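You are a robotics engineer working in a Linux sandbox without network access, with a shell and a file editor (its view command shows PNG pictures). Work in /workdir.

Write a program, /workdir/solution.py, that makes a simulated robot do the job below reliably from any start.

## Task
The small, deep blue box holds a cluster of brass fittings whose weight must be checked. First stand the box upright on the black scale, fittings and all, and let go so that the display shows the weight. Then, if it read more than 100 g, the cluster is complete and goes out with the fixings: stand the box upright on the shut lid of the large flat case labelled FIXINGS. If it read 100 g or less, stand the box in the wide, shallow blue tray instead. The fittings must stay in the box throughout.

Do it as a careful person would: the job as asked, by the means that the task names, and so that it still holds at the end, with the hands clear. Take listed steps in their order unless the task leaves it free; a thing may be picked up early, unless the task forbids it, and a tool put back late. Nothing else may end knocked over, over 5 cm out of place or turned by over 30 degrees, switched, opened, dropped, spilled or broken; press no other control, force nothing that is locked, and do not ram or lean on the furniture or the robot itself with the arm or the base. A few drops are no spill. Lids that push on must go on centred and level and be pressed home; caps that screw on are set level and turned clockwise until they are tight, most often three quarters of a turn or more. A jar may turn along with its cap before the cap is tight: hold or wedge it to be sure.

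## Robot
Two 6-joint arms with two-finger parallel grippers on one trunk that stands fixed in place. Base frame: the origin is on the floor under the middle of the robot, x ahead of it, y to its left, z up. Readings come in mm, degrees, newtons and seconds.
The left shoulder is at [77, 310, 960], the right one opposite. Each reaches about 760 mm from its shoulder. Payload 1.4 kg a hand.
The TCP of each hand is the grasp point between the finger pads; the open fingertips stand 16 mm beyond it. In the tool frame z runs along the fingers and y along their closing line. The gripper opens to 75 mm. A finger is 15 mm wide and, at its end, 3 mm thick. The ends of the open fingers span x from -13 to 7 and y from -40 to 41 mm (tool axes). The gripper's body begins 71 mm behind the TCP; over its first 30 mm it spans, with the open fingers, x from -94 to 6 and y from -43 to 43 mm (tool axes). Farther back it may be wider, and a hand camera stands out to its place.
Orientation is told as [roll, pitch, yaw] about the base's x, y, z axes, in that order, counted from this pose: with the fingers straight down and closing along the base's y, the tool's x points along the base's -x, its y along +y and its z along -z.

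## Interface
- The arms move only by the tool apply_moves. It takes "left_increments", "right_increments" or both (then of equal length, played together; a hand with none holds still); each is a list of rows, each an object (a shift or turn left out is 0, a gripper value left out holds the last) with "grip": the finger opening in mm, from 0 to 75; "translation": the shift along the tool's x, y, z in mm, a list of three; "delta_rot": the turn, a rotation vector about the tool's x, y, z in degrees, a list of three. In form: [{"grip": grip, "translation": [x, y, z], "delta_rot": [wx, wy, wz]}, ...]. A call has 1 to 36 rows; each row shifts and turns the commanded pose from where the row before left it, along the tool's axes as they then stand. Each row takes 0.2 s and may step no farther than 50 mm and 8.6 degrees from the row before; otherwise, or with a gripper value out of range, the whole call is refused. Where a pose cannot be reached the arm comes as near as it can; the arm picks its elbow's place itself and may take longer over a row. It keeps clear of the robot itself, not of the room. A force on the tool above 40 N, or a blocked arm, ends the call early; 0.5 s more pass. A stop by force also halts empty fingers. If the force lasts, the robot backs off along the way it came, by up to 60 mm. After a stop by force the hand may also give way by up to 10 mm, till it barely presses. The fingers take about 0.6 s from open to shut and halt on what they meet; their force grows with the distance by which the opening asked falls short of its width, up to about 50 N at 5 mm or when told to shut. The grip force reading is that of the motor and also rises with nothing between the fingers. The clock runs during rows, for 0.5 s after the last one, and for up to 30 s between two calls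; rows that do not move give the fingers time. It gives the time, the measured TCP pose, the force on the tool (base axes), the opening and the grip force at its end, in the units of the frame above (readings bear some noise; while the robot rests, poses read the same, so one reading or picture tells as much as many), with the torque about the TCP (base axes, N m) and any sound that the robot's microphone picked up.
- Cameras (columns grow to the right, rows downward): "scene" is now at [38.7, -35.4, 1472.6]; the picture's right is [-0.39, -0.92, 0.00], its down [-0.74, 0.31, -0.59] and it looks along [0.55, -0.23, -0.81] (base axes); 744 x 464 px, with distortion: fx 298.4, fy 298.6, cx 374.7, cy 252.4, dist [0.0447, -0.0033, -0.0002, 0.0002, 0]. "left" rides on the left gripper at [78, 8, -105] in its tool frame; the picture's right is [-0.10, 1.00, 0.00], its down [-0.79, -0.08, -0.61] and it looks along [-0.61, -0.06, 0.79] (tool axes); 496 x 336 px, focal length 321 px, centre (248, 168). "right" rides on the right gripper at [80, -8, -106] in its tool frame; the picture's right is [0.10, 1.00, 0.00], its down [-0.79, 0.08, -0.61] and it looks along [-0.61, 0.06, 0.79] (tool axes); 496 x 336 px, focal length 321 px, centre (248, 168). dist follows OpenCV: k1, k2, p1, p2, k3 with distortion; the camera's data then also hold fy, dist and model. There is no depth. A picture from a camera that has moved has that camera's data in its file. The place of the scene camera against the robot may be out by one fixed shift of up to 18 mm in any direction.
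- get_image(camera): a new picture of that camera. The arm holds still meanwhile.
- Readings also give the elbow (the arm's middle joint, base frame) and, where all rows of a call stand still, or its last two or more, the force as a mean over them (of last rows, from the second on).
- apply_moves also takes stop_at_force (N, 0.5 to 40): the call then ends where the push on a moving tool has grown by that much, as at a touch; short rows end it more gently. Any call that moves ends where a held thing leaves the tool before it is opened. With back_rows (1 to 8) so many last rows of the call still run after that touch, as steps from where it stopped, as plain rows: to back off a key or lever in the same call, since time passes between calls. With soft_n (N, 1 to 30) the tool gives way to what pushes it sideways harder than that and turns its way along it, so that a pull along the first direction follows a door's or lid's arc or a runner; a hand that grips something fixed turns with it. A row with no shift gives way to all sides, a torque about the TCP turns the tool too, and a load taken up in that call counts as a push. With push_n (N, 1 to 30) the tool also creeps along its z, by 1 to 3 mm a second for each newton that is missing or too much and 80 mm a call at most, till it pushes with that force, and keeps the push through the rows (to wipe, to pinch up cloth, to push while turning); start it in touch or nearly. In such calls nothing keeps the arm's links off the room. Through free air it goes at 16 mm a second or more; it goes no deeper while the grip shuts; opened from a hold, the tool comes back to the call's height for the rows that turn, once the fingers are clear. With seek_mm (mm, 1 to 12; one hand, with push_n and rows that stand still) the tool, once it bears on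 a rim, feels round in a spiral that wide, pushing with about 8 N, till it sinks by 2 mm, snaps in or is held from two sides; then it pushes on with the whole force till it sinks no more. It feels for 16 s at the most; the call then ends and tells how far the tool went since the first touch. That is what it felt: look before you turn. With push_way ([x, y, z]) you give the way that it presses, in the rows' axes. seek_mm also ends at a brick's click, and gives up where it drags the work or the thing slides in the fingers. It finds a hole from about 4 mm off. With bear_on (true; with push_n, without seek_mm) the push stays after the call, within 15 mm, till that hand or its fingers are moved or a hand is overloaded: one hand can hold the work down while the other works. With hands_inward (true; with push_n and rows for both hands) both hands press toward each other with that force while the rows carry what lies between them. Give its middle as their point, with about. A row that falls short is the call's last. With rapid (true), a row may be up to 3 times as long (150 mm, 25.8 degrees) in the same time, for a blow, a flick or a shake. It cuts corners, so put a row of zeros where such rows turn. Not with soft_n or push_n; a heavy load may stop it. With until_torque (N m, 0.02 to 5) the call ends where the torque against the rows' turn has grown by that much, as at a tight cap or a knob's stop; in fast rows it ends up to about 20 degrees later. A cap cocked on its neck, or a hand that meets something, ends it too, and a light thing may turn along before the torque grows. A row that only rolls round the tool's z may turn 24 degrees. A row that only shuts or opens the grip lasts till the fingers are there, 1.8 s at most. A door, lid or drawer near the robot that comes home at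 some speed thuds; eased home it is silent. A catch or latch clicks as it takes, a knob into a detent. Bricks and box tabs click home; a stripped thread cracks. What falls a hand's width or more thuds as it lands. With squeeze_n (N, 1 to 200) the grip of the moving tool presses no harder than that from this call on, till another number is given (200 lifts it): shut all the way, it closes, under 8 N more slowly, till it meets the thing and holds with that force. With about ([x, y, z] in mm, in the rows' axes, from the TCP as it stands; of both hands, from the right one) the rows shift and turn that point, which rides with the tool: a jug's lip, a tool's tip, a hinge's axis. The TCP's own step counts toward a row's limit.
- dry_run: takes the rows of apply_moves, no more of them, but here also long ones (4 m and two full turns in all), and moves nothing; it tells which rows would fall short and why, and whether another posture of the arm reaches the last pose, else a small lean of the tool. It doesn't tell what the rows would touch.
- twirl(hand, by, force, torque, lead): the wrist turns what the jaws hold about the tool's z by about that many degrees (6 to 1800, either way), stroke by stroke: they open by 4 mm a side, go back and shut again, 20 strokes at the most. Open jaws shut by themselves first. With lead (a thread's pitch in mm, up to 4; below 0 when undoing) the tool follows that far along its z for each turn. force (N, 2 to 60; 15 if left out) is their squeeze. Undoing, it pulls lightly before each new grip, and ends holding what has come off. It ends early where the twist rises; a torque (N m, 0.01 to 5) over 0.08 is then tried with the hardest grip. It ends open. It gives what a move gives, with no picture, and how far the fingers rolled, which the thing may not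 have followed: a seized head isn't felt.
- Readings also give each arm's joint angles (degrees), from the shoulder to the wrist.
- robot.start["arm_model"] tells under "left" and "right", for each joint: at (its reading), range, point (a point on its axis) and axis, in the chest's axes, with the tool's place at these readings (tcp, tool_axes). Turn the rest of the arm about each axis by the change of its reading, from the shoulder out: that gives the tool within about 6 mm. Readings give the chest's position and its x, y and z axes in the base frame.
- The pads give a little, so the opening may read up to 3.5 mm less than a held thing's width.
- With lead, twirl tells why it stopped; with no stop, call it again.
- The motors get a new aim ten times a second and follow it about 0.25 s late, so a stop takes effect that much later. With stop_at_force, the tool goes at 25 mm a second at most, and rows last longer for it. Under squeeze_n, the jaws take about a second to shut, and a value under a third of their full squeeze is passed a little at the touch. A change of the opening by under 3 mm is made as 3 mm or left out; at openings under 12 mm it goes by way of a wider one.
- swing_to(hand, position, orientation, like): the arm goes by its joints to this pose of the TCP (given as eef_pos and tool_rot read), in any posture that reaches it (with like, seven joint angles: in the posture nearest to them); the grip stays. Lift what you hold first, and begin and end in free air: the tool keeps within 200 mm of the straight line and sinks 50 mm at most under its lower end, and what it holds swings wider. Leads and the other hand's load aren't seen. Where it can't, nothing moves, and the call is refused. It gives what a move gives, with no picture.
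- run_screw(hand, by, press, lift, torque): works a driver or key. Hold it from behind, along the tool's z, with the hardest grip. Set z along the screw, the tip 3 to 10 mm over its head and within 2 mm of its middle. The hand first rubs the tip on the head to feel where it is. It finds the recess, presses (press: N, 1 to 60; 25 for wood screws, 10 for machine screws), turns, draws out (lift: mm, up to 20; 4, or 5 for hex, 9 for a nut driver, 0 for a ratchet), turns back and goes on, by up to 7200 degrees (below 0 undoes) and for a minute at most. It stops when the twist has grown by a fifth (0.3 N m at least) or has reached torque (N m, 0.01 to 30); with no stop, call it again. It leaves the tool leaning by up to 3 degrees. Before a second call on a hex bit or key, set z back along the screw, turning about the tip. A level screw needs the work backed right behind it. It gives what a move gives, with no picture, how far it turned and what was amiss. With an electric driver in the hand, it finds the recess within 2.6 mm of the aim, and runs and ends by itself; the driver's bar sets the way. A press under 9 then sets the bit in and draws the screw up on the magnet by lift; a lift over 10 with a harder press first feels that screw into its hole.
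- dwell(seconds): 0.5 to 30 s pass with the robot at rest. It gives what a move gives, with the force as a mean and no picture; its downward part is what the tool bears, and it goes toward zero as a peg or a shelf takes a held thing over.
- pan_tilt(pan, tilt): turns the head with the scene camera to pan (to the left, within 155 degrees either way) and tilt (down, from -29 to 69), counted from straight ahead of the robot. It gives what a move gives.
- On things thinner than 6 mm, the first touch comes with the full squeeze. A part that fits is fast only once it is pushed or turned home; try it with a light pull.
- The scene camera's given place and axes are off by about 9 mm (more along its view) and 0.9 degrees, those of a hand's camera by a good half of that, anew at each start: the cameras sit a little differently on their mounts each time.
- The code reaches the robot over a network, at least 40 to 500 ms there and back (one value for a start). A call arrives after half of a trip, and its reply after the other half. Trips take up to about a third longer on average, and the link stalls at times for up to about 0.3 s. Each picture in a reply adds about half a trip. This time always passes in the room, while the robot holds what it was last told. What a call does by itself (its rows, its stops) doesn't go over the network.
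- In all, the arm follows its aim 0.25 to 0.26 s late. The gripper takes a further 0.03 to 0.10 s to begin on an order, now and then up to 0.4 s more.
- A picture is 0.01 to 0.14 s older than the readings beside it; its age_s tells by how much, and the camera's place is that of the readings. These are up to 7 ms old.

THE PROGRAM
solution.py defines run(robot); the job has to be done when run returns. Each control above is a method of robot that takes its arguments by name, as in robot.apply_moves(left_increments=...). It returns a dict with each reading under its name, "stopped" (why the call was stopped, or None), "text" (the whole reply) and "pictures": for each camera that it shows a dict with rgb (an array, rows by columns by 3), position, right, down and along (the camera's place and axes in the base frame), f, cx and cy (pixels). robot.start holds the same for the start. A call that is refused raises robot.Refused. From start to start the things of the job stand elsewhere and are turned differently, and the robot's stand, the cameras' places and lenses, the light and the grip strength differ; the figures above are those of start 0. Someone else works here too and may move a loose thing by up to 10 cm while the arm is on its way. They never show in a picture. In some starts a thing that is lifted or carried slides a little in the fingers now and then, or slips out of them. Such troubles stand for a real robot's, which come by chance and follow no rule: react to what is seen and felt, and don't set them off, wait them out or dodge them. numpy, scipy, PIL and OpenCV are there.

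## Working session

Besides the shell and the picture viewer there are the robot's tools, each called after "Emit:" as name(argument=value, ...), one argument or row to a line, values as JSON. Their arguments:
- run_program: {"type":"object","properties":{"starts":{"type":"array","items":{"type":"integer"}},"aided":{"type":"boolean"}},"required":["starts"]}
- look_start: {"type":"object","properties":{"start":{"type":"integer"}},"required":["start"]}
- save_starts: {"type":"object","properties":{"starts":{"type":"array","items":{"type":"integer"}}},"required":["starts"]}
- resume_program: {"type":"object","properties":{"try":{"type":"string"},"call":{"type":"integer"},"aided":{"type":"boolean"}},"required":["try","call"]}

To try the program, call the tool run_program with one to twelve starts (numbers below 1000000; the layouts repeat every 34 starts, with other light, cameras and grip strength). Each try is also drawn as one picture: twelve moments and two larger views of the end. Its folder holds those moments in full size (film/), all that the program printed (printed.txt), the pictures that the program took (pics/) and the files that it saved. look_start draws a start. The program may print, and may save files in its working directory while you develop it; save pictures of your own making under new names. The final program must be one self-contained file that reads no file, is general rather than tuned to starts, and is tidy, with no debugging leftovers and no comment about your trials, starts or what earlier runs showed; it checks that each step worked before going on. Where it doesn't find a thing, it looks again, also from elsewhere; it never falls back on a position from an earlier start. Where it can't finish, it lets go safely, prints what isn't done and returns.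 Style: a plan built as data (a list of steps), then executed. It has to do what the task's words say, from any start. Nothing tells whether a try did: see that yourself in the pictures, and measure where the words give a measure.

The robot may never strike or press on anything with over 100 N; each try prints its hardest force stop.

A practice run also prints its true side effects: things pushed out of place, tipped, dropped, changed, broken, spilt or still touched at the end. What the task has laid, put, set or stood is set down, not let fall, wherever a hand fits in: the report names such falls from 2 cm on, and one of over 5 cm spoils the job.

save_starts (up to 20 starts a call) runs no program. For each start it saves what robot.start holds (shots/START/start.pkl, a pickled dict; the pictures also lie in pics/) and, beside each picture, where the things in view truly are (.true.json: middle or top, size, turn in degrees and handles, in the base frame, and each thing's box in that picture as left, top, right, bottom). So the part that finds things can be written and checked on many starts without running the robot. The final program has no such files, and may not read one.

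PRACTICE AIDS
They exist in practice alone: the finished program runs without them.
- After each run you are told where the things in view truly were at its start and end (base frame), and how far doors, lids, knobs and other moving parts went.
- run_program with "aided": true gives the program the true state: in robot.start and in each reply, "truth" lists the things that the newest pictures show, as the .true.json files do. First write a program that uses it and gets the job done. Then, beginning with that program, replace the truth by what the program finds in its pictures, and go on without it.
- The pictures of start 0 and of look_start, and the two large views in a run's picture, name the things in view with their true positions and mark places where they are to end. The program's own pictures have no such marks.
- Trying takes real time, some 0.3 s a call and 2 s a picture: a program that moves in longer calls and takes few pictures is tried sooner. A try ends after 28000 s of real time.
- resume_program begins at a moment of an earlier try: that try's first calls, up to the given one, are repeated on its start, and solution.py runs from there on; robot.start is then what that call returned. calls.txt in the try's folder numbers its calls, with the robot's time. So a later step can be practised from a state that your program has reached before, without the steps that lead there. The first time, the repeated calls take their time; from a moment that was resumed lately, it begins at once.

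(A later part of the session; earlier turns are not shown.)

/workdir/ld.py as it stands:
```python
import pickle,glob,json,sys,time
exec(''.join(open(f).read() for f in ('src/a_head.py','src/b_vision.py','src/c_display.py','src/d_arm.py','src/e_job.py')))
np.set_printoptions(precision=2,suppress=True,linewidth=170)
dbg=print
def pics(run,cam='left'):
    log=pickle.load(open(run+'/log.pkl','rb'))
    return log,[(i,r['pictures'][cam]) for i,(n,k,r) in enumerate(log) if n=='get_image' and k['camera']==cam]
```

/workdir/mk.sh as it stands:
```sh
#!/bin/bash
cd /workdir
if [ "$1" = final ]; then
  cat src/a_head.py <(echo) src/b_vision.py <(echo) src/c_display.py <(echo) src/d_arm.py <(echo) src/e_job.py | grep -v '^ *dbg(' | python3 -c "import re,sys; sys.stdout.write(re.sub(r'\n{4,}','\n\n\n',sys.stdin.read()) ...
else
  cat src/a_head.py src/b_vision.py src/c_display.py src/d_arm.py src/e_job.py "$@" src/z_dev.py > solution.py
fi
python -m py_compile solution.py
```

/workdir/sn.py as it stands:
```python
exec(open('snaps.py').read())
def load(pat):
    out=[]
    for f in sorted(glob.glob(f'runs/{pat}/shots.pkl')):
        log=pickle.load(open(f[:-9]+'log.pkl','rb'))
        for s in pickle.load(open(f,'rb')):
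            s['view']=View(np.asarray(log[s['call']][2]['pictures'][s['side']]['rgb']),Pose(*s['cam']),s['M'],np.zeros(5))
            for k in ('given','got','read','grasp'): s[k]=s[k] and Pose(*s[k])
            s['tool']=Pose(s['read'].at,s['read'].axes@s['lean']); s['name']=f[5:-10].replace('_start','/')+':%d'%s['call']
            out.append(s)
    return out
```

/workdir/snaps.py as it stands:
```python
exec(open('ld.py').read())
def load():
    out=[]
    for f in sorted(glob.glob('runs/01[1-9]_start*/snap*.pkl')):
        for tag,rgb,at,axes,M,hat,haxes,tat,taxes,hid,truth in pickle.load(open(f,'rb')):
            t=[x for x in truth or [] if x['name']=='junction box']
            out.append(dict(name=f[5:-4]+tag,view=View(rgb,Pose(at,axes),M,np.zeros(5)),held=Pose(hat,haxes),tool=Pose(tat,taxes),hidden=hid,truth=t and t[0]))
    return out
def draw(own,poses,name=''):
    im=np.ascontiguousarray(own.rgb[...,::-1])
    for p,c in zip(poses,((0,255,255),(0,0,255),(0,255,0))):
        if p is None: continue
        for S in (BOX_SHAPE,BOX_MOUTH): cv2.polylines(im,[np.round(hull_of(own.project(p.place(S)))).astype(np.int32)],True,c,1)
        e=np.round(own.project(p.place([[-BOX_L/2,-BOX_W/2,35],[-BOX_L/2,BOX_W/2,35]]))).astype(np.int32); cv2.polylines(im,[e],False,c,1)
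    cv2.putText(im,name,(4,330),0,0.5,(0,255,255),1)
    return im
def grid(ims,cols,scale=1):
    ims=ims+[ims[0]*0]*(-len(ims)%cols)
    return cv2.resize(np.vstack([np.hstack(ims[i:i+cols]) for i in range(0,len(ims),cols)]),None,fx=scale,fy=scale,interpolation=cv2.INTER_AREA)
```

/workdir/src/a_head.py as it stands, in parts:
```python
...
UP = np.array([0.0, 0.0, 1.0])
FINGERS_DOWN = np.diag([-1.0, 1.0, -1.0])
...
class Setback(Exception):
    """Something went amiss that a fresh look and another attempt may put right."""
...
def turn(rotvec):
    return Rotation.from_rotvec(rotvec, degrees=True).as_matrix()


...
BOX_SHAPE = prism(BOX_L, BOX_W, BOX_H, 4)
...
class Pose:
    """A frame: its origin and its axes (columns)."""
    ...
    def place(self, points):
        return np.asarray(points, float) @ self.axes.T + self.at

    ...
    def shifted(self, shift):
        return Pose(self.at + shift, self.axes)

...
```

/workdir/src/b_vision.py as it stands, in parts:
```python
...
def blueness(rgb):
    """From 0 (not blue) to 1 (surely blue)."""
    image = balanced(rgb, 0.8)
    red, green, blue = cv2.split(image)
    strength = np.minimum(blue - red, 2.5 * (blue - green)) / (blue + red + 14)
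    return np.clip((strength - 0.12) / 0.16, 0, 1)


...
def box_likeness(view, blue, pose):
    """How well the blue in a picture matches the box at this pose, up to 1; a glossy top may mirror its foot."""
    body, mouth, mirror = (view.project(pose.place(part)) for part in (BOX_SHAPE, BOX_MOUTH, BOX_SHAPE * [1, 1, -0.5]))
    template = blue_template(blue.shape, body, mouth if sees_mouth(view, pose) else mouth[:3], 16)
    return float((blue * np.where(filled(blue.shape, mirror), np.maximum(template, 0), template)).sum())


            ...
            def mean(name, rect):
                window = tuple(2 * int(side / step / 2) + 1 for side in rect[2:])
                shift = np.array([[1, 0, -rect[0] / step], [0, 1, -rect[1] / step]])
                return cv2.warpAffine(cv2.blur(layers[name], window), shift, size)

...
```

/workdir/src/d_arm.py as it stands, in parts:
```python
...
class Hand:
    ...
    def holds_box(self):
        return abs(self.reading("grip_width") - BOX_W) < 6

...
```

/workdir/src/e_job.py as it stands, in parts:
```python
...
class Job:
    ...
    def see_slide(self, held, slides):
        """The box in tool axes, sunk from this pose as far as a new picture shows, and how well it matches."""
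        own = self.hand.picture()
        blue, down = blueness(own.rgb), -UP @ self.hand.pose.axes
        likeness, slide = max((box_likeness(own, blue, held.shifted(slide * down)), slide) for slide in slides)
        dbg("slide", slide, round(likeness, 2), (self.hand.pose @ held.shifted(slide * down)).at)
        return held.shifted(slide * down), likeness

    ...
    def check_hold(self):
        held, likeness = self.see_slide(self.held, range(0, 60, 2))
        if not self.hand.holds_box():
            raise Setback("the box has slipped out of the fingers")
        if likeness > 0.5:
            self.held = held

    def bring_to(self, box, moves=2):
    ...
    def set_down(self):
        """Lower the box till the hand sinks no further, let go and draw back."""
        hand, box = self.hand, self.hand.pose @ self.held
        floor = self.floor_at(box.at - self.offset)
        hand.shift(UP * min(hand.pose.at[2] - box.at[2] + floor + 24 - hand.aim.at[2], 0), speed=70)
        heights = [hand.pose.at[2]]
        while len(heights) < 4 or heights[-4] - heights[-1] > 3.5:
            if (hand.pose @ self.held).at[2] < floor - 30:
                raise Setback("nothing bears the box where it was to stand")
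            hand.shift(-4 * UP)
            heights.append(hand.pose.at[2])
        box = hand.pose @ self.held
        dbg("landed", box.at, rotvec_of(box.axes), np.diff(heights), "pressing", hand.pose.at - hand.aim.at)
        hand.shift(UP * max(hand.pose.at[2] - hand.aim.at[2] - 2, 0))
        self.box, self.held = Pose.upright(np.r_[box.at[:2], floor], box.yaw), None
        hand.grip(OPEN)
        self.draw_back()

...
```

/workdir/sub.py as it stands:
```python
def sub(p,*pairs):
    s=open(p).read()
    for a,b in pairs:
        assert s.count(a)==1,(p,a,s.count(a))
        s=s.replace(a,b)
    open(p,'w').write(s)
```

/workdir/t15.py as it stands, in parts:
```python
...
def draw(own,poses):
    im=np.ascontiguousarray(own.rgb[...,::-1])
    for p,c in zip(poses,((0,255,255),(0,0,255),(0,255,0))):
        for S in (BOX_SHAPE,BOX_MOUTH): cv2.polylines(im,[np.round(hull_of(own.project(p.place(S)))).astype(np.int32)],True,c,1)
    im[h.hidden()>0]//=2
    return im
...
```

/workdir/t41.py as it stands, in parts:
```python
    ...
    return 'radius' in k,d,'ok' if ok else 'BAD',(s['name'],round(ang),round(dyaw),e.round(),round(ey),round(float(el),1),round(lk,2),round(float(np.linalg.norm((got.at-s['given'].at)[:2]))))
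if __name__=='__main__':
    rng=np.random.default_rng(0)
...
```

```bash
cd /workdir && cat > t50.py <<'E'
exec(open('ld.py').read())
for spec in sys.argv[1:]:
    run,a,b,side=spec.split(','); a,b=int(a),int(b)
    log=pickle.load(open(f'runs/{run}/log.pkl','rb')); d=open(f'runs/{run}/dbg.txt').read().split('\n'); print(run)
    for i in range(a,b):
        n,k,r=log[i]; rows=k.get(side+'_increments'); notes=[l[len(str(i)):70] for l in d if l.startswith(f'{i} ') and 'STEP' not in l]
        if side+'_tool_rot' not in r: print(i,notes); continue
        ax=Rotation.from_euler("xyz",r[side+"_tool_rot"],degrees=True).as_matrix()@FINGERS_DOWN
        mv=rows and (ax@np.sum([x.get('translation',[0,0,0]) for x in rows],0)).round()
        print(i,n[:5],mv,r[side+'_eef_pos'],r[side+'_contact_force'],r[side+'_grip_width'],notes)
E
python3 t50.py 020_start115,106,122,right 019_start31,55,69,left 024_start126,49,62,left
```

```text
020_start115
106 apply [  1.   1. -74.] [597.4, -90.1, 840.1] [3.7, 3.6, 1.3] 75.0 []
107 dwell None [595.4, -91.0, 837.4] [5.8, 4.2, 0.4] 75.0 []
108 [' slide -4 0.76 [593.7 -90.9 812.3]', ' at grip [-0.5 -1.1 -5.6] [-2.9 -0.6 -6.4]']
109 apply [0. 0. 0.] [596.0, -90.5, 837.3] [-0.1, 0.5, 0.0] 57.8 [' grip 57.8 57.0', ' goal [ 558.3 -237.2  806. ] 0 [  0. -30.  -4.]']
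110 apply [ 0. -0. 51.] [592.7, -90.9, 887.0] [-11.4, -6.7, -2.5] 58.3 []
111 apply [  3.   0. -10.] [595.8, -90.2, 888.1] [5.3, 3.2, 3.0] 57.8 []
112 apply [  0.  -0. -11.] [596.3, -91.7, 887.0] [6.4, 4.7, 6.0] 57.6 []
113 apply [ -0.   1. -10.] [597.4, -91.4, 885.9] [-3.2, -1.9, 4.7] 57.6 []
114 dwell None [597.5, -91.5, 885.8] [-6.9, -3.6, 4.3] 57.6 []
115 [' slide 48 0.84 [596.6 -90.8 812.7]', ' SETBACK the box has slid too far in the fingers']
116 apply [0. 0. 0.] [597.7, -91.5, 885.8] [-6.9, -2.7, 5.1] 57.6 []
117 apply [ 0. -0. -4.] [598.4, -91.4, 885.6] [2.5, 1.7, 8.1] 57.6 []
118 apply [ 0. -0. -4.] [599.1, -91.0, 885.2] [0.7, 1.6, 9.1] 57.6 []
119 apply [ 0. -0. -4.] [601.5, -90.6, 884.7] [0.4, 1.8, 9.2] 57.6 [' landed [602.5 -90.8 811.5] [ -0.3  -2.5 -29.3] [-0.2 -0.4 -0.5] pr']
120 apply [-0.  0. 32.] [598.0, -89.2, 888.1] [-13.3, -7.9, -1.8] 57.6 []
121 apply [0. 0. 0.] [598.6, -88.6, 888.0] [-8.1, -5.1, -0.7] 74.5 []
019_start31
55 apply [ 1. -1. 30.] [517.6, 64.7, 855.6] [-2.4, 0.5, -4.1] 56.9 []
56 dwell None [517.7, 64.6, 855.6] [0.3, 0.0, -3.4] 56.9 []
57 [' slide 48 0.44 [516.1  65.6 778.6]']
58 apply [ 62. 130.  -8.] [612.2, 170.3, 862.5] [-16.1, 3.0, -3.1] 56.9 []
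59 dwell None [612.7, 170.0, 862.5] [-8.1, 0.6, -1.9] 56.9 []
60 [' slide 46 0.46 [611.7 170.3 787.4]']
61 [' follow (170.0, 220.0) 0.65 0.65 (array([0., 0., 0.]), 0)']
62 apply [ 5.  3. -3.] [618.3, 172.2, 861.4] [-6.3, 1.4, -0.5] 56.9 []
63 apply [  3.  -1. -55.] [632.6, 169.3, 835.5] [7.5, -2.4, 7.9] 56.9 []
64 apply [ 0. -0. -4.] [633.2, 168.9, 834.4] [-2.4, -0.2, 7.2] 56.9 []
65 apply [ 0. -0. -4.] [634.6, 168.5, 833.4] [6.2, -2.4, 8.8] 56.9 []
66 apply [ 0. -0. -4.] [635.3, 168.2, 832.6] [1.6, -0.7, 8.7] 56.9 [' landed [637.2 167.6 803.6] [ -0.9  -5.2 -12.6] [-1.1 -1.  -0.8] pre']
67 apply [ 0.  0. 37.] [619.8, 172.2, 831.7] [-11.1, 1.7, -1.2] 56.9 []
68 apply [0. 0. 0.] [619.5, 170.8, 832.0] [-0.9, -0.1, -0.4] 74.9 []
024_start126
49 [' slide -2 0.83 [487.2 173.2 731.7]', ' at grip [-0.1  0.3 -1.5] [-2.3 -0.5 -2.5]']
50 apply [0. 0. 0.] [487.3, 173.8, 760.2] [-0.9, 0.4, 1.8] 57.4 [' grip 57.4 54.6', ' goal [661.9 229.6 753. ] 0 [-0. 18.  0.]']
51 apply [ 5. -1. 70.] [480.5, 175.9, 813.0] [0.7, -0.3, -4.1] 57.1 []
52 apply [ 7. -2. -7.] [491.5, 173.1, 815.8] [1.5, 0.3, 0.7] 56.8 []
53 apply [ -4.   1. -10.] [491.1, 174.3, 814.5] [-2.3, 1.3, 3.5] 56.8 []
54 apply [-4. -1. -9.] [491.0, 173.1, 813.8] [-5.6, 1.6, 7.7] 56.8 []
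55 dwell None [491.0, 172.8, 813.9] [-2.8, 0.1, 5.7] 56.8 []
56 [' slide 52 0.82 [491.9 172.4 733.3]', ' SETBACK the box has slid too far in the fingers']
57 apply [0. 0. 0.] [491.1, 172.7, 813.9] [-2.2, 0.7, 6.7] 56.8 []
58 apply [ 0. -0. -4.] [493.2, 171.1, 811.8] [-2.0, 1.6, 6.7] 56.8 []
59 apply [ 0. -0. -4.] [493.7, 171.0, 811.4] [-4.9, 1.3, 10.9] 56.8 []
60 apply [ 0. -0. -4.] [496.3, 169.1, 811.1] [-5.3, 2.6, 11.0] 56.8 [' landed [498.4 166.5 730.6] [ -0.9  -2.7 -44.6] [-2.1 -0.4 -0.3] pre']
61 apply [-1.  1. 24.] [496.1, 168.7, 812.0] [0.8, 0.2, -0.6] 56.8 []
```

```bash
cd /workdir && cat > t51.py <<'E'
exec(open('sn.py').read())
S=[s for s in load('0[12]*') if s['kind']=='slide' and s['width']<70]
print(len(S)); ims=[]
for s in sorted(S,key=lambda s:s['extra'])[:9]:
    v=s['view']; b=blueness(v.rgb); print(s['name'],'best',round(s['extra'],2),'given',round(box_likeness(v,b,s['given']),2),'slide',round(np.linalg.norm(s['got'].at-s['given'].at)),'width',s['width'],s['grasp'].at)
    ims.append(draw(v,[s['given'],s['got']],s['name']))
cv2.imwrite('v/s1.png',grid(ims,3,0.8))
E
python3 t51.py
```

```text
492
014/23:116 best 0.38 given 0.38 slide 0 width 57.3 [ 0.  0. 32.]
014/24:96 best 0.44 given 0.12 slide 50 width 0.0 [-12.   0.  32.]
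019/31:57 best 0.44 given 0.29 slide 48 width 56.9 [ 0.  0. 32.]
019/31:54 best 0.45 given 0.3 slide 48 width 56.9 [ 0.  0. 32.]
019/31:60 best 0.46 given 0.29 slide 46 width 56.9 [ 0.  0. 32.]
014/23:113 best 0.47 given 0.47 slide 0 width 57.4 [ 0.  0. 32.]
013/2:26 best 0.64 given 0.71 slide 0 width 57.5 [ 0.  0. 32.]
013/2:23 best 0.66 given 0.63 slide 2 width 57.5 [ 0.  0. 32.]
024/126:93 best 0.67 given 0.67 slide 0 width 57.1 [ 0.  0. 32.]
```

View /workdir/v/s1.png

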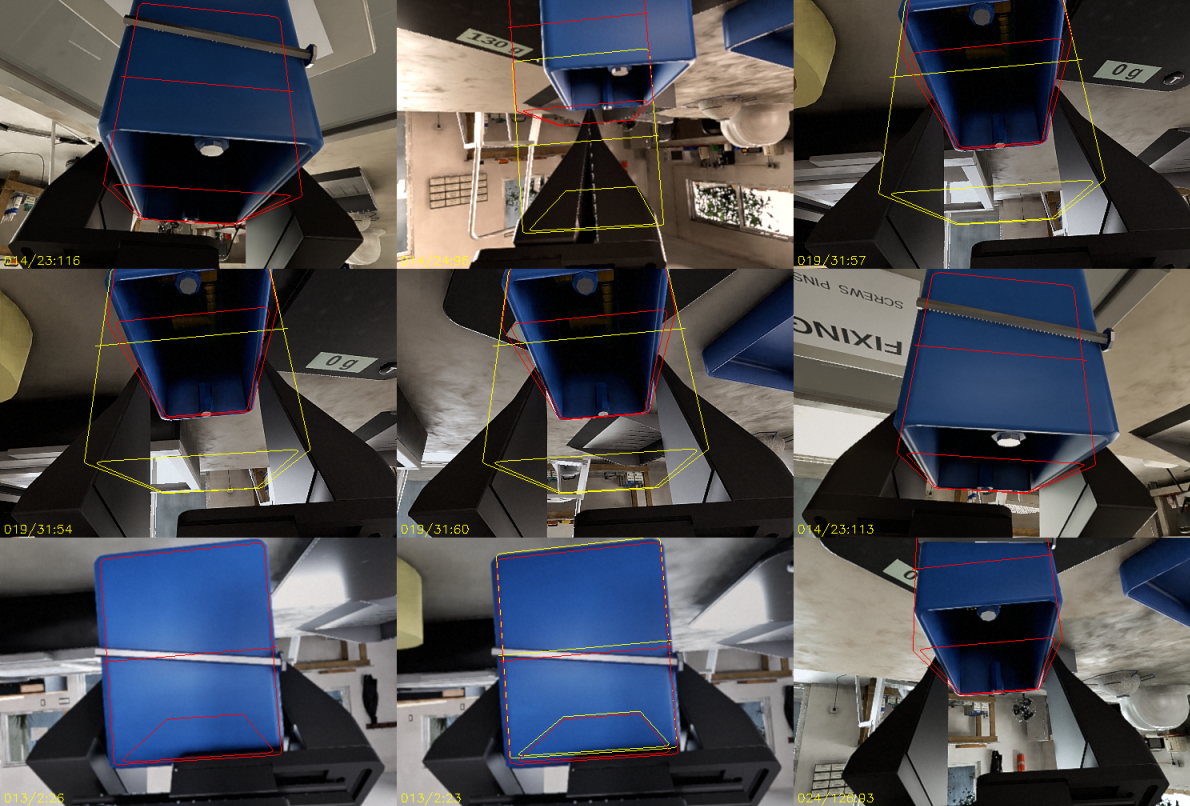

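```bash
cd /workdir && cat > t52.py <<'E'
exec(open('sn.py').read())
from multiprocessing import Pool
A=load('0[12]*'); S=[]
for s in A:
    if s['kind']!='slide': continue
    if s['width']>70:
        b=s['got']; base=b.shifted(-b.place(s['grasp'].at)*[0,1,0])
    elif s['width']>40 and not s['name'].startswith(('013','011','012')): s['base']=base; S.append(s)
def small(v):
    M=v.matrix.copy(); M[:2,2]-=0.5; M[:2]/=2
    return replace(v,matrix=M)
def cand(s,slide,pivot):
    down=-UP@s['tool'].axes
    return Pose(np.zeros(3),turn([0,pivot,0]))@s['base'].shifted(slide*down)
def one(i):
    s=S[i]; v=s['view']; b=blueness(v.rgb); t=time.process_time()
    f=lambda sl,p:(box_likeness(v,b,cand(s,sl,p)),sl,p)
    flat=max(f(sl,0) for sl in range(0,60,6))
    best=max(f(sl,p) for sl in range(0,60,6) for p in range(-45,46,15))
    best=max(f(best[1]+a,best[2]+c) for a in(-3,0,3) for c in (-5,0,5))
    box=s['tool']@cand(s,*best[1:]); drop=(s['tool']@s['base']).at[2]-box.place(BOX_SHAPE)[:,2].min()
    return i,round(flat[0],2),flat[1],round(best[0],2),best[1],best[2],round(drop),time.process_time()-t
if __name__=='__main__':
    with Pool(2) as p: R=p.map(one,range(len(S)))
    print(len(R),'time',np.mean([r[-1] for r in R]))
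    from collections import Counter
    print(sorted(Counter(r[5] for r in R).items()))
    R.sort(key=lambda r:-(r[3]-r[1])); ims=[]
    for r in R[:22]: print(S[r[0]]['name'],r[1:-1],S[r[0]]['truth'] and (S[r[0]]['truth']['tilt']))
    print('lowest',[(S[r[0]]['name'],r[3]) for r in sorted(R,key=lambda r:r[3])[:5]])
    for r in R[:9]:
        s=S[r[0]]; ims.append(draw(s['view'],[s['base'],cand(s,r[4],r[5])],s['name']))
    cv2.imwrite('v/s1.png',grid(ims,3,0.8))
E
time python3 t52.py
```

```text
452 time 0.6630537476504421
[(-10, 2), (-5, 119), (0, 220), (5, 60), (10, 42), (15, 6), (50, 3)]
019/22:68 (0.71, 24, 0.87, 33, 15, 47) []
014/23:116 (0.38, 0, 0.51, 24, 50, 40) 2
019/22:95 (0.75, 24, 0.88, 36, 15, 49) []
014/23:113 (0.47, 0, 0.59, 27, 50, 42) 2
014/4:64 (0.79, 30, 0.9, 39, 10, 49) 0
020/114:78 (0.75, 0, 0.86, -3, 10, 8) []
024/135:118 (0.74, 0, 0.85, 3, 10, 13) []
014/2:76 (0.69, 0, 0.79, 0, 10, 11) 2
024/132:80 (0.77, 0, 0.87, 0, 10, 11) []
019/100:119 (0.8, 0, 0.89, -3, 0, -1) []
014/2:73 (0.74, 0, 0.82, 0, 10, 12) 4
014/6:100 (0.76, 0, 0.84, -3, 10, 8) 4
019/32:82 (0.75, 0, 0.83, 0, 10, 9) []
024/130:70 (0.81, 24, 0.89, 33, 10, 43) []
014/2:70 (0.74, 0, 0.81, 0, 10, 10) 1
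015/21:66 (0.82, 30, 0.89, 39, 10, 49) 0
015/34:113 (0.73, 0, 0.8, -3, -5, 1) 2
024/133:80 (0.78, 0, 0.85, 0, 10, 11) []
024/135:122 (0.76, 0, 0.83, 3, 10, 11) []
015/36:72 (0.85, 0, 0.91, 3, 10, 15) 4
024/129:126 (0.71, 0, 0.77, 0, -5, 3) []
019/31:60 (0.44, 48, 0.5, 51, -10, 58) []
lowest [('019/31:57', 0.48), ('019/31:60', 0.5), ('019/31:54', 0.5), ('014/23:116', 0.51), ('014/23:113', 0.59)]
real	2m34.678s
user	5m2.901s
sys	0m0.915s
```

View /workdir/v/s1.png

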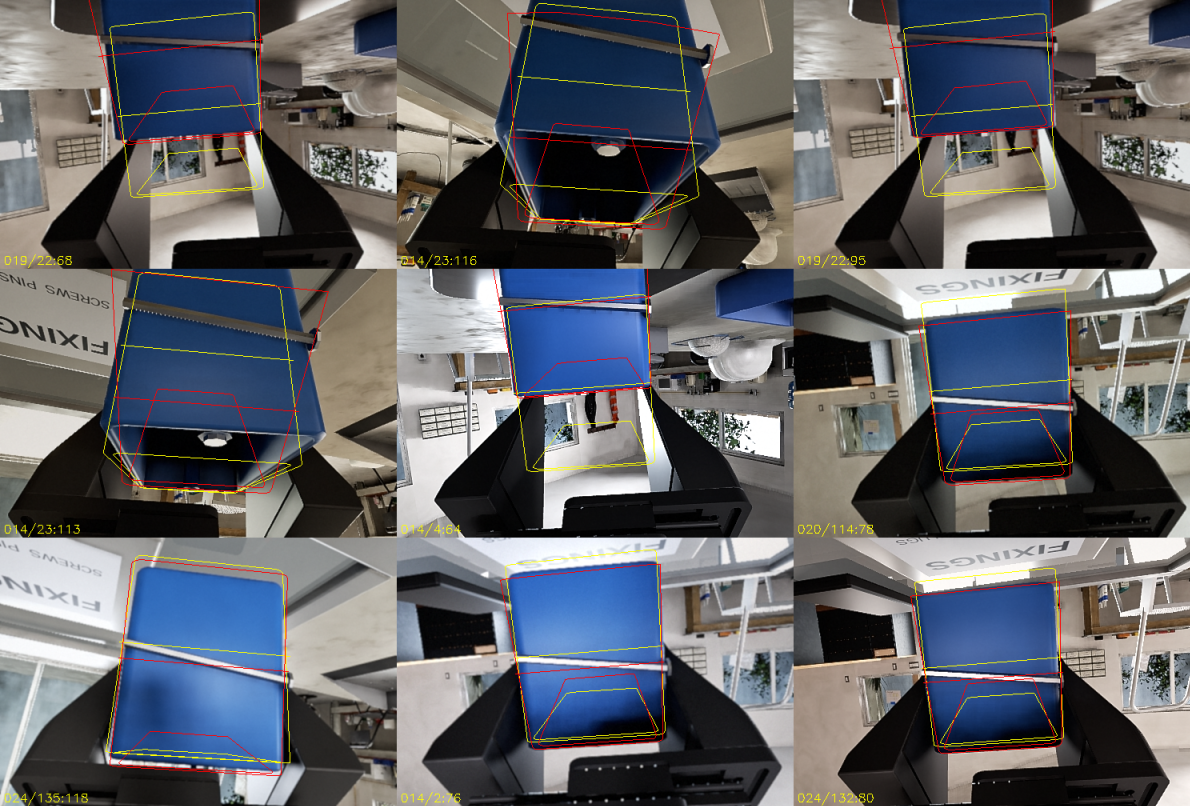

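```bash
cd /workdir && python3 - <<'E'
from sub import sub
sub('src/e_job.py',
('''        held, likeness = self.see_slide(self.held, range(0, 60, 2))
        if not self.hand.holds_box():
            raise Setback("the box has slipped out of the fingers")
        if likeness > 0.5:
            self.held = held
''','''        self.held, _ = self.see_slide(self.held, range(0, 60, 2))
        if not self.hand.holds_box():
            raise Setback("the box has slipped out of the fingers")
'''),
('''"""Lower the box till the hand sinks no further, let go and draw back."""''','''"""Lower the box till the hand sinks no further and rests above its aim, let go and draw back."""'''),
("while len(heights) < 4 or heights[-4] - heights[-1] > 3.5:","while len(heights) < 4 or heights[-4] - heights[-1] > 3.5 or heights[-1] < hand.aim.at[2] + 5:"),
)
E
./mk.sh; grep -n "def set_down" -A20 src/e_job.py
```

```text
322:    def set_down(self):
323-        """Lower the box till the hand sinks no further and rests above its aim, let go and draw back."""
324-        hand, box = self.hand, self.hand.pose @ self.held
325-        floor = self.floor_at(box.at - self.offset)
326-        hand.shift(UP * min(hand.pose.at[2] - box.at[2] + floor + 24 - hand.aim.at[2], 0), speed=70)
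327-        heights = [hand.pose.at[2]]
328-        while len(heights) < 4 or heights[-4] - heights[-1] > 3.5 or heights[-1] < hand.aim.at[2] + 5:
329-            if (hand.pose @ self.held).at[2] < floor - 30:
330-                raise Setback("nothing bears the box where it was to stand")
331-            hand.shift(-4 * UP)
332-            heights.append(hand.pose.at[2])
333-        box = hand.pose @ self.held
334-        dbg("landed", box.at, rotvec_of(box.axes), np.diff(heights), "pressing", hand.pose.at - hand.aim.at)
335-        hand.shift(UP * max(hand.pose.at[2] - hand.aim.at[2] - 2, 0))
336-        self.box, self.held = Pose.upright(np.r_[box.at[:2], floor], box.yaw), None
337-        hand.grip(OPEN)
338-        self.draw_back()
339-
340-    def draw_back(self):
341-        self.hand.shift(75 * UP - 35 * self.hand.pose.axes[:, 2], speed=110)
342-        self.at_box = False
```

Emit:
run_program(
  starts=[152,153,155,158,141,145,164,167,140,162],
  aided=true,
)

```text
start 152: the program ran to its end; ended at 253 s after 157 calls; force stops 0; side effects: none; picture: runs/025_start152/film.png
truly, at the start (base frame, mm): junction box middle [586.0, 135.0, 770.0], turned 135.0 degrees; mixing scale middle [754.0, 218.0, 744.0], turned 32.0 degrees; organizer lid middle [645.0, -261.0, 799.0], turned to -0.0 degrees (shut 0.0, open 110.0); abrasive disc middle [378.0, -103.0, 766.0], turned 135.0 degrees; abrasive disc carton middle [361.0, -127.0, 750.0], turned -135.0 degrees; organizer latch middle [474.0, -191.0, 794.0], turned to -0.0 degrees (shut 0.0, open 70.0); masking tape roll middle [470.0, -11.0, 759.0], turned 135.0 degrees; corner bracket middle [569.0, -230.0, 759.0], turned 149.0 degrees; corner bracket middle [612.0, -187.0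, 759.0], turned 164.0 degrees; screw organizer middle [645.0, -263.0, 766.0], turned -135.0 degrees
truly, at the end (base frame, mm): junction box middle [644.0, -228.0, 845.0], turned -173.0 degrees; mixing scale middle [754.0, 218.0, 744.0], turned 32.0 degrees; organizer lid middle [645.0, -261.0, 799.0], turned to -0.0 degrees (shut 0.0, open 110.0)
truly, parts that move: organizer lid turns from 0 (shut) to 110 (open) degrees: -0 at the start, -0 to -0 on the way, -0 at the end; organizer latch turns from 0 (shut) to 70 (open) degrees: -0 at the start, -0 to -0 on the way, -0 at the end; mixing scale tare button slides from 0 (shut) to 2 (open) mm: -0 at the start, -0 to -0 on the way, -0 at the end
The scale reads 130 g.
Setback: the left arm was stopped: stopped in row 6 (left hand): the held thing left the tool; the commanded pose is now the measured one.
Done.

start 153: the program ran to its end; ended at 201 s after 138 calls; force stops 0; side effects: none; picture: runs/025_start153/film.png
truly, at the start (base frame, mm): junction box middle [586.0, 135.0, 770.0], turned 135.0 degrees; mixing scale middle [721.0, 276.0, 744.0], turned -136.0 degrees; organizer lid middle [645.0, -261.0, 799.0], turned to -0.0 degrees (shut 0.0, open 110.0); abrasive disc middle [378.0, -103.0, 766.0], turned 135.0 degrees; abrasive disc carton middle [361.0, -127.0, 750.0], turned -135.0 degrees; organizer latch middle [474.0, -191.0, 794.0], turned to -0.0 degrees (shut 0.0, open 70.0); masking tape roll middle [470.0, -11.0, 759.0], turned 135.0 degrees; corner bracket middle [569.0, -230.0, 759.0], turned 149.0 degrees; corner bracket middle [612.0, -187.0, 759.0], turned 164.0 degrees; brass tee middle [598.0, 121.0, 746.0], turned 135.0 degrees; screw organizer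 middle [645.0, -263.0, 766.0], turned -135.0 degrees
truly, at the end (base frame, mm): junction box middle [635.0, -239.0, 845.0], turned -176.0 degrees; mixing scale middle [721.0, 276.0, 744.0], turned -136.0 degrees; organizer lid middle [645.0, -261.0, 799.0], turned to -0.0 degrees (shut 0.0, open 110.0)
truly, parts that move: organizer lid turns from 0 (shut) to 110 (open) degrees: -0 at the start, -0 to -0 on the way, -0 at the end; organizer latch turns from 0 (shut) to 70 (open) degrees: -0 at the start, -0 to -0 on the way, -0 at the end; mixing scale tare button slides from 0 (shut) to 2 (open) mm: -0 at the start, -0 to -0 on the way, -0 at the end
The scale reads 130 g.
Done.

start 155: the program ran to its end; ended at 173 s after 128 calls; force stops 0; side effects: none; picture: runs/025_start155/film.png
truly, at the start (base frame, mm): junction box middle [516.0, 64.0, 770.0], turned 135.0 degrees; mixing scale middle [682.0, 127.0, 744.0], turned 63.0 degrees; organizer lid middle [575.0, -332.0, 799.0], turned to -0.0 degrees (shut 0.0, open 110.0); organizer latch middle [403.0, -262.0, 794.0], turned to -0.0 degrees (shut 0.0, open 70.0); abrasive disc middle [308.0, -173.0, 766.0], turned 135.0 degrees; abrasive disc carton middle [290.0, -198.0, 750.0], turned -135.0 degrees; masking tape roll middle [400.0, -81.0, 759.0], turned 135.0 degrees; wire nut middle [442.0, -357.0, 751.0], turned -177.0 degrees; corner bracket middle [499.0, -301.0, 759.0], turned 149.0 degrees; corner bracket middle [541.0, -258.0, 759.0], turned 164.0 degrees; driver bit middle [597.0, -201.0, 742.0], turned 135.0 degrees; screw organizer middle [574.0, -334.0, 766.0], turned -135.0 degrees; driver bit middle [640.0, -159.0, 742.0], turned 135.0 degrees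; brass tee middle [527.0, 51.0, 746.0], turned 135.0 degrees; wire nut middle [555.0, -470.0, 751.0], turned 140.0 degrees; corner bracket middle [612.0, -414.0, 759.0], turned 142.0 degrees
truly, at the end (base frame, mm): junction box middle [557.0, -310.0, 845.0], turned 180.0 degrees; mixing scale middle [682.0, 127.0, 744.0], turned 63.0 degrees; organizer lid middle [575.0, -332.0, 799.0], turned to -0.0 degrees (shut 0.0, open 110.0); wire nut middle [442.0, -357.0, 751.0], turned -177.0 degrees; organizer latch middle [403.0, -262.0, 794.0], turned to -0.0 degrees (shut 0.0, open 70.0); wire nut middle [555.0, -470.0, 751.0], turned 140.0 degrees
truly, parts that move: organizer lid turns from 0 (shut) to 110 (open) degrees: -0 at the start, -0 to -0 on the way, -0 at the end; organizer latch turns from 0 (shut) to 70 (open) degrees: -0 at the start, -0 to -0 on the way, -0 at the end; mixing scale tare button slides from 0 (shut) to 2 (open) mm: -0 at the start, -0 to -0 on the way, -0 at the end
The scale reads 130 g.
Done.

start 158: the program ran to its end; ended at 163 s after 127 calls; force stops 0; side effects: none; picture: runs/025_start158/film.png
truly, at the start (base frame, mm): junction box middle [551.0, 99.0, 770.0], turned 135.0 degrees; mixing scale middle [675.0, 165.0, 744.0], turned -136.0 degrees; organizer lid middle [610.0, -297.0, 799.0], turned to -0.0 degrees (shut 0.0, open 110.0); abrasive disc middle [343.0, -138.0, 766.0], turned 135.0 degrees; abrasive disc carton middle [325.0, -163.0, 750.0], turned -135.0 degrees; organizer latch middle [439.0, -227.0, 794.0], turned to -0.0 degrees (shut 0.0, open 70.0); masking tape roll middle [435.0, -46.0, 759.0], turned 135.0 degrees; brass tee middle [562.0, 86.0, 746.0],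 turned 135.0 degrees; mixing scale tare button middle [575.0, 188.0, 754.0], slid to -0.0 (shut 0.0, open 2.0); wire nut middle [477.0, -322.0, 751.0], turned -177.0 degrees; corner bracket middle [576.0, -223.0, 759.0], turned 164.0 degrees; screw organizer middle [609.0, -298.0, 766.0], turned -135.0 degrees; driver bit middle [675.0, -123.0, 742.0], turned 135.0 degrees
truly, at the end (base frame, mm): junction box middle [605.0, -274.0, 845.0], turned -179.0 degrees; mixing scale middle [675.0, 165.0, 744.0], turned -135.0 degrees; organizer lid middle [610.0, -297.0, 799.0], turned to -0.0 degrees (shut 0.0, open 110.0); wire nut middle [477.0, -322.0, 751.0], turned -177.0 degrees
truly, parts that move: organizer lid turns from 0 (shut) to 110 (open) degrees: -0 at the start, -0 to -0 on the way, -0 at the end; organizer latch turns from 0 (shut) to 70 (open) degrees: -0 at the start, -0 to -0 on the way, -0 at the end; mixing scale tare button slides from 0 (shut) to 2 (open) mm: -0 at the start, -0 to -0 on the way, -0 at the end
The scale reads 130 g.
Done.

start 141: the program ran to its end; ended at 298 s after 207 calls; force stops 0; side effects: none; picture: runs/025_start141/film.png
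truly, at the start (base frame, mm): junction box middle [551.0, 99.0, 770.0], turned 135.0 degrees; mixing scale middle [676.0, 197.0, 744.0], turned 38.0 degrees; organizer lid middle [610.0, -297.0, 799.0], turned to -0.0 degrees (shut 0.0, open 110.0); abrasive disc middle [343.0, -138.0, 766.0], turned 135.0 degrees; abrasive disc carton middle [325.0, -163.0, 750.0], turned -135.0 degrees; organizer latch middle [439.0, -227.0, 794.0], turned to -0.0 degrees (shut 0.0, open 70.0); masking tape roll middle [435.0, -46.0, 759.0], turned 135.0 degrees; brass tee middle [562.0, 86.0, 746.0], turned 135.0 degrees; wire nut middle [477.0, -322.0, 751.0], turned -177.0 degrees; corner bracket middle [576.0, -223.0, 759.0], turned 164.0 degrees; driver bit middle [633.0, -166.0, 742.0], turned 135.0 degrees; screw organizer middle [609.0, -298.0, 766.0], turned -135.0 degrees
truly, at the end (base frame, mm): junction box middle [602.0, -277.0, 845.0], turned -180.0 degrees; mixing scale middle [676.0, 197.0, 744.0], turned 38.0 degrees; organizer lid middle [610.0, -297.0, 799.0], turned to -0.0 degrees (shut 0.0, open 110.0); wire nut middle [477.0, -322.0, 751.0], turned -177.0 degrees
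truly, parts that move: organizer lid turns from 0 (shut) to 110 (open) degrees: -0 at the start, -0 to -0 on the way, -0 at the end; organizer latch turns from 0 (shut) to 70 (open) degrees: -0 at the start, -0 to -0 on the way, -0 at the end; mixing scale tare button slides from 0 (shut) to 2 (open) mm: -0 at the start, -0 to -0 on the way, -0 at the end
The scale reads 130 g.
Setback: the box has slid too far in the fingers.
Setback: the box has slid too far in the fingers.
Setback: the left arm was stopped: stopped in row 6 (left hand): the held thing left the tool; the commanded pose is now the measured one.
Done.

start 145: the program ran to its end; ended at 252 s after 180 calls; force stops 0; side effects: none; picture: runs/025_start145/film.png
truly, at the start (base frame, mm): junction box middle [551.0, 99.0, 770.0], turned 135.0 degrees; mixing scale middle [687.0, 196.0, 744.0], turned -51.0 degrees; organizer lid middle [610.0, -297.0, 799.0], turned to -0.0 degrees (shut 0.0, open 110.0); abrasive disc middle [343.0, -138.0, 766.0], turned 135.0 degrees; abrasive disc carton middle [325.0, -163.0, 750.0], turned -135.0 degrees; organizer latch middle [439.0, -227.0, 794.0], turned to -0.0 degrees (shut 0.0, open 70.0); masking tape roll middle [435.0, -46.0, 759.0], turned 135.0 degrees; wire nut middle [477.0, -322.0, 751.0], turned -177.0 degrees; corner bracket middle [534.0, -265.0, 759.0], turned 149.0 degrees; brass tee middle [562.0, 86.0, 746.0], turned 135.0 degrees; screw organizer middle [609.0, -298.0, 766.0], turned -135.0 degrees; mixing scale tare button middle [655.0, 99.0, 754.0], slid to -0.0 (shut 0.0, open 2.0)
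truly, at the end (base frame, mm): junction box middle [602.0, -280.0, 845.0], turned -177.0 degrees; mixing scale middle [687.0, 196.0, 744.0], turned -50.0 degrees; organizer lid middle [610.0, -297.0, 799.0], turned to -0.0 degrees (shut 0.0, open 110.0); wire nut middle [477.0, -322.0, 751.0], turned -177.0 degrees
truly, parts that move: organizer lid turns from 0 (shut) to 110 (open) degrees: -0 at the start, -0 to -0 on the way, -0 at the end; organizer latch turns from 0 (shut) to 70 (open) degrees: -0 at the start, -0 to -0 on the way, -0 at the end; mixing scale tare button slides from 0 (shut) to 2 (open) mm: -0 at the start, -0 to -0 on the way, -0 at the end
The scale reads 130 g.
Setback: the left arm was stopped: stopped in row 7 (left hand): the held thing left the tool; the commanded pose is now the measured one.
Setback: the box has slipped out of the fingers.
Setback: the left arm was stopped: stopped in row 1 (left hand): the held thing left the tool; the commanded pose is now the measured one.
Done.

start 164: the program ran to its end; ended at 172 s after 132 calls; force stops 0; side effects: none; picture: runs/025_start164/film.png
truly, at the start (base frame, mm): junction box middle [551.0, 99.0, 770.0], turned 135.0 degrees; mixing scale middle [728.0, 192.0, 744.0], turned 46.0 degrees; organizer lid middle [610.0, -297.0, 799.0], turned to -0.0 degrees (shut 0.0, open 110.0); abrasive disc middle [343.0, -138.0, 766.0], turned 135.0 degrees; abrasive disc carton middle [325.0, -163.0, 750.0], turned -135.0 degrees; organizer latch middle [439.0, -227.0, 794.0], turned to -0.0 degrees (shut 0.0, open 70.0); masking tape roll middle [435.0, -46.0, 759.0], turned 135.0 degrees; wire nut middle [477.0, -322.0, 751.0], turned -177.0 degrees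; corner bracket middle [576.0, -223.0, 759.0], turned 164.0 degrees; brass tee middle [562.0, 86.0, 746.0], turned 135.0 degrees; screw organizer middle [609.0, -298.0, 766.0], turned -135.0 degrees
truly, at the end (base frame, mm): junction box middle [597.0, -279.0, 845.0], turned 180.0 degrees; mixing scale middle [728.0, 192.0, 744.0], turned 46.0 degrees; organizer lid middle [610.0, -297.0, 799.0], turned to -0.0 degrees (shut 0.0, open 110.0); wire nut middle [477.0, -322.0, 751.0], turned -177.0 degrees
truly, parts that move: organizer lid turns from 0 (shut) to 110 (open) degrees: -0 at the start, -0 to -0 on the way, -0 at the end; organizer latch turns from 0 (shut) to 70 (open) degrees: -0 at the start, -0 to -0 on the way, -0 at the end; mixing scale tare button slides from 0 (shut) to 2 (open) mm: -0 at the start, -0 to -0 on the way, -0 at the end
The scale reads 130 g.
Done.

start 167: the program ran to its end; ended at 173 s after 135 calls; force stops 0; side effects: none; picture: runs/025_start167/film.png
truly, at the start (base frame, mm): junction box middle [516.0, 64.0, 770.0], turned 135.0 degrees; mixing scale middle [640.0, 159.0, 744.0], turned 28.0 degrees; organizer lid middle [575.0, -332.0, 799.0], turned to -0.0 degrees (shut 0.0, open 110.0); abrasive disc middle [308.0, -173.0, 766.0], turned 135.0 degrees; abrasive disc carton middle [290.0, -198.0, 750.0], turned -135.0 degrees; organizer latch middle [403.0, -262.0, 794.0], turned to -0.0 degrees (shut 0.0, open 70.0); masking tape roll middle [400.0, -81.0, 759.0], turned 135.0 degrees; wire nut middle [442.0, -357.0, 751.0], turned -177.0 degrees; corner bracket middle [541.0, -258.0, 759.0], turned 164.0 degrees; brass tee middle [527.0, 51.0, 746.0], turned 135.0 degrees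; brass elbow middle [495.0, 81.0, 746.0], turned 135.0 degrees; driver bit middle [597.0, -201.0, 742.0], turned 135.0 degrees; screw organizer middle [574.0, -334.0, 766.0], turned -135.0 degrees; driver bit middle [640.0, -159.0, 742.0], turned 135.0 degrees
truly, at the end (base frame, mm): junction box middle [562.0, -306.0, 845.0], turned 178.0 degrees; mixing scale middle [640.0, 159.0, 744.0], turned 28.0 degrees; organizer lid middle [575.0, -332.0, 799.0], turned to -0.0 degrees (shut 0.0, open 110.0); wire nut middle [442.0, -357.0, 751.0], turned -177.0 degrees; organizer latch middle [403.0, -262.0, 794.0], turned to -0.0 degrees (shut 0.0, open 70.0); wire nut middle [555.0, -470.0, 751.0], turned 140.0 degrees; abrasive disc carton middle [290.0, -198.0, 750.0], turned -135.0 degrees
truly, parts that move: organizer lid turns from 0 (shut) to 110 (open) degrees: -0 at the start, -0 to -0 on the way, -0 at the end; organizer latch turns from 0 (shut) to 70 (open) degrees: -0 at the start, -0 to -0 on the way, -0 at the end; mixing scale tare button slides from 0 (shut) to 2 (open) mm: -0 at the start, -0 to -0 on the way, -0 at the end
The scale reads 130 g.
Done.

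start 140: the program ran to its end; ended at 303 s after 210 calls; force stops 0; side effects: none; picture: runs/025_start140/film.png
truly, at the start (base frame, mm): junction box middle [551.0, 170.0, 770.0], turned 135.0 degrees; mixing scale middle [703.0, 246.0, 744.0], turned -131.0 degrees; organizer lid middle [610.0, -226.0, 799.0], turned to -0.0 degrees (shut 0.0, open 110.0); abrasive disc middle [343.0, -67.0, 766.0], turned 135.0 degrees; abrasive disc carton middle [325.0, -92.0, 750.0], turned -135.0 degrees; organizer latch middle [439.0, -156.0, 794.0], turned to -0.0 degrees (shut 0.0, open 70.0); masking tape roll middle [435.0, 25.0, 759.0], turned 135.0 degrees; brass tee middle [562.0, 157.0, 746.0], turned 135.0 degrees; mixing scale tare button middle [602.0, 262.0, 754.0], slid to -0.0 (shut 0.0, open 2.0); wire nut middle [477.0, -251.0, 751.0], turned -177.0 degrees; corner bracket middle [534.0, -194.0, 759.0], turned 149.0 degrees; corner bracket middle [576.0, -152.0, 759.0], turned 164.0 degrees; screw organizer middle [609.0, -228.0, 766.0], turned -135.0 degrees
truly, at the end (base frame, mm): junction box middle [605.0, -205.0, 845.0], turned -169.0 degrees; mixing scale middle [703.0, 246.0, 744.0], turned -131.0 degrees; organizer lid middle [610.0, -226.0, 799.0], turned to -0.0 degrees (shut 0.0, open 110.0)
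truly, parts that move: organizer lid turns from 0 (shut) to 110 (open) degrees: -0 at the start, -0 to -0 on the way, -0 at the end; organizer latch turns from 0 (shut) to 70 (open) degrees: -0 at the start, -0 to -0 on the way, -0 at the end; mixing scale tare button slides from 0 (shut) to 2 (open) mm: -0 at the start, -0 to -0 on the way, -0 at the end
The scale reads 130 g.
Setback: the left arm was stopped: stopped in row 6 (left hand): the held thing left the tool; the commanded pose is now the measured one.
Setback: the box has slid too far in the fingers.
Setback: the box has slid too far in the fingers.
Done.

start 162: the program ran to its end; ended at 131 s after 86 calls; force stops 0; side effects: none; picture: runs/025_start162/film.png
truly, at the start (base frame, mm): junction box middle [516.0, 205.0, 770.0], turned 135.0 degrees; mixing scale middle [677.0, 248.0, 744.0], turned -131.0 degrees; organizer lid middle [575.0, -191.0, 799.0], turned to -0.0 degrees (shut 0.0, open 110.0); organizer latch middle [403.0, -121.0, 794.0], turned to -0.0 degrees (shut 0.0, open 70.0); abrasive disc middle [308.0, -32.0, 766.0], turned 135.0 degrees; abrasive disc carton middle [290.0, -57.0, 750.0], turned -135.0 degrees; masking tape roll middle [400.0, 60.0, 759.0], turned 135.0 degrees; wire nut middle [442.0, -216.0, 751.0], turned -177.0 degrees; corner bracket middle [499.0, -159.0, 759.0], turned 149.0 degrees; corner bracket middle [541.0, -117.0, 759.0], turned 164.0 degrees; screw organizer middle [574.0, -192.0, 766.0], turned -135.0 degrees; wire nut middle [555.0, -329.0, 751.0], turned 140.0 degrees; driver bit middle [640.0, -17.0, 742.0], turned 135.0 degrees; corner bracket middle [612.0, -272.0, 759.0], turned 142.0 degrees
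truly, at the end (base frame, mm): junction box middle [562.0, -170.0, 845.0], turned 137.0 degrees; mixing scale middle [677.0, 248.0, 744.0], turned -131.0 degrees; organizer lid middle [575.0, -191.0, 799.0], turned to -0.0 degrees (shut 0.0, open 110.0); wire nut middle [513.0, -371.0, 751.0], turned -179.0 degrees
truly, parts that move: organizer lid turns from 0 (shut) to 110 (open) degrees: -0 at the start, -0 to -0 on the way, -0 at the end; organizer latch turns from 0 (shut) to 70 (open) degrees: -0 at the start, -0 to -0 on the way, -0 at the end; mixing scale tare button slides from 0 (shut) to 2 (open) mm: -0 at the start, -0 to -0 on the way, -0 at the end
The scale reads 130 g.
Done.
```

```bash
cd /workdir && ./mk.sh final && awk 'length>120' solution.py | head; grep -n "dbg\|truth\|^LIMIT_G\|open(" solution.py; wc -l solution.py; python3 -m py_compile solution.py && echo ok
```

```text
30:LIMIT_G = 100
1197 solution.py
ok
```

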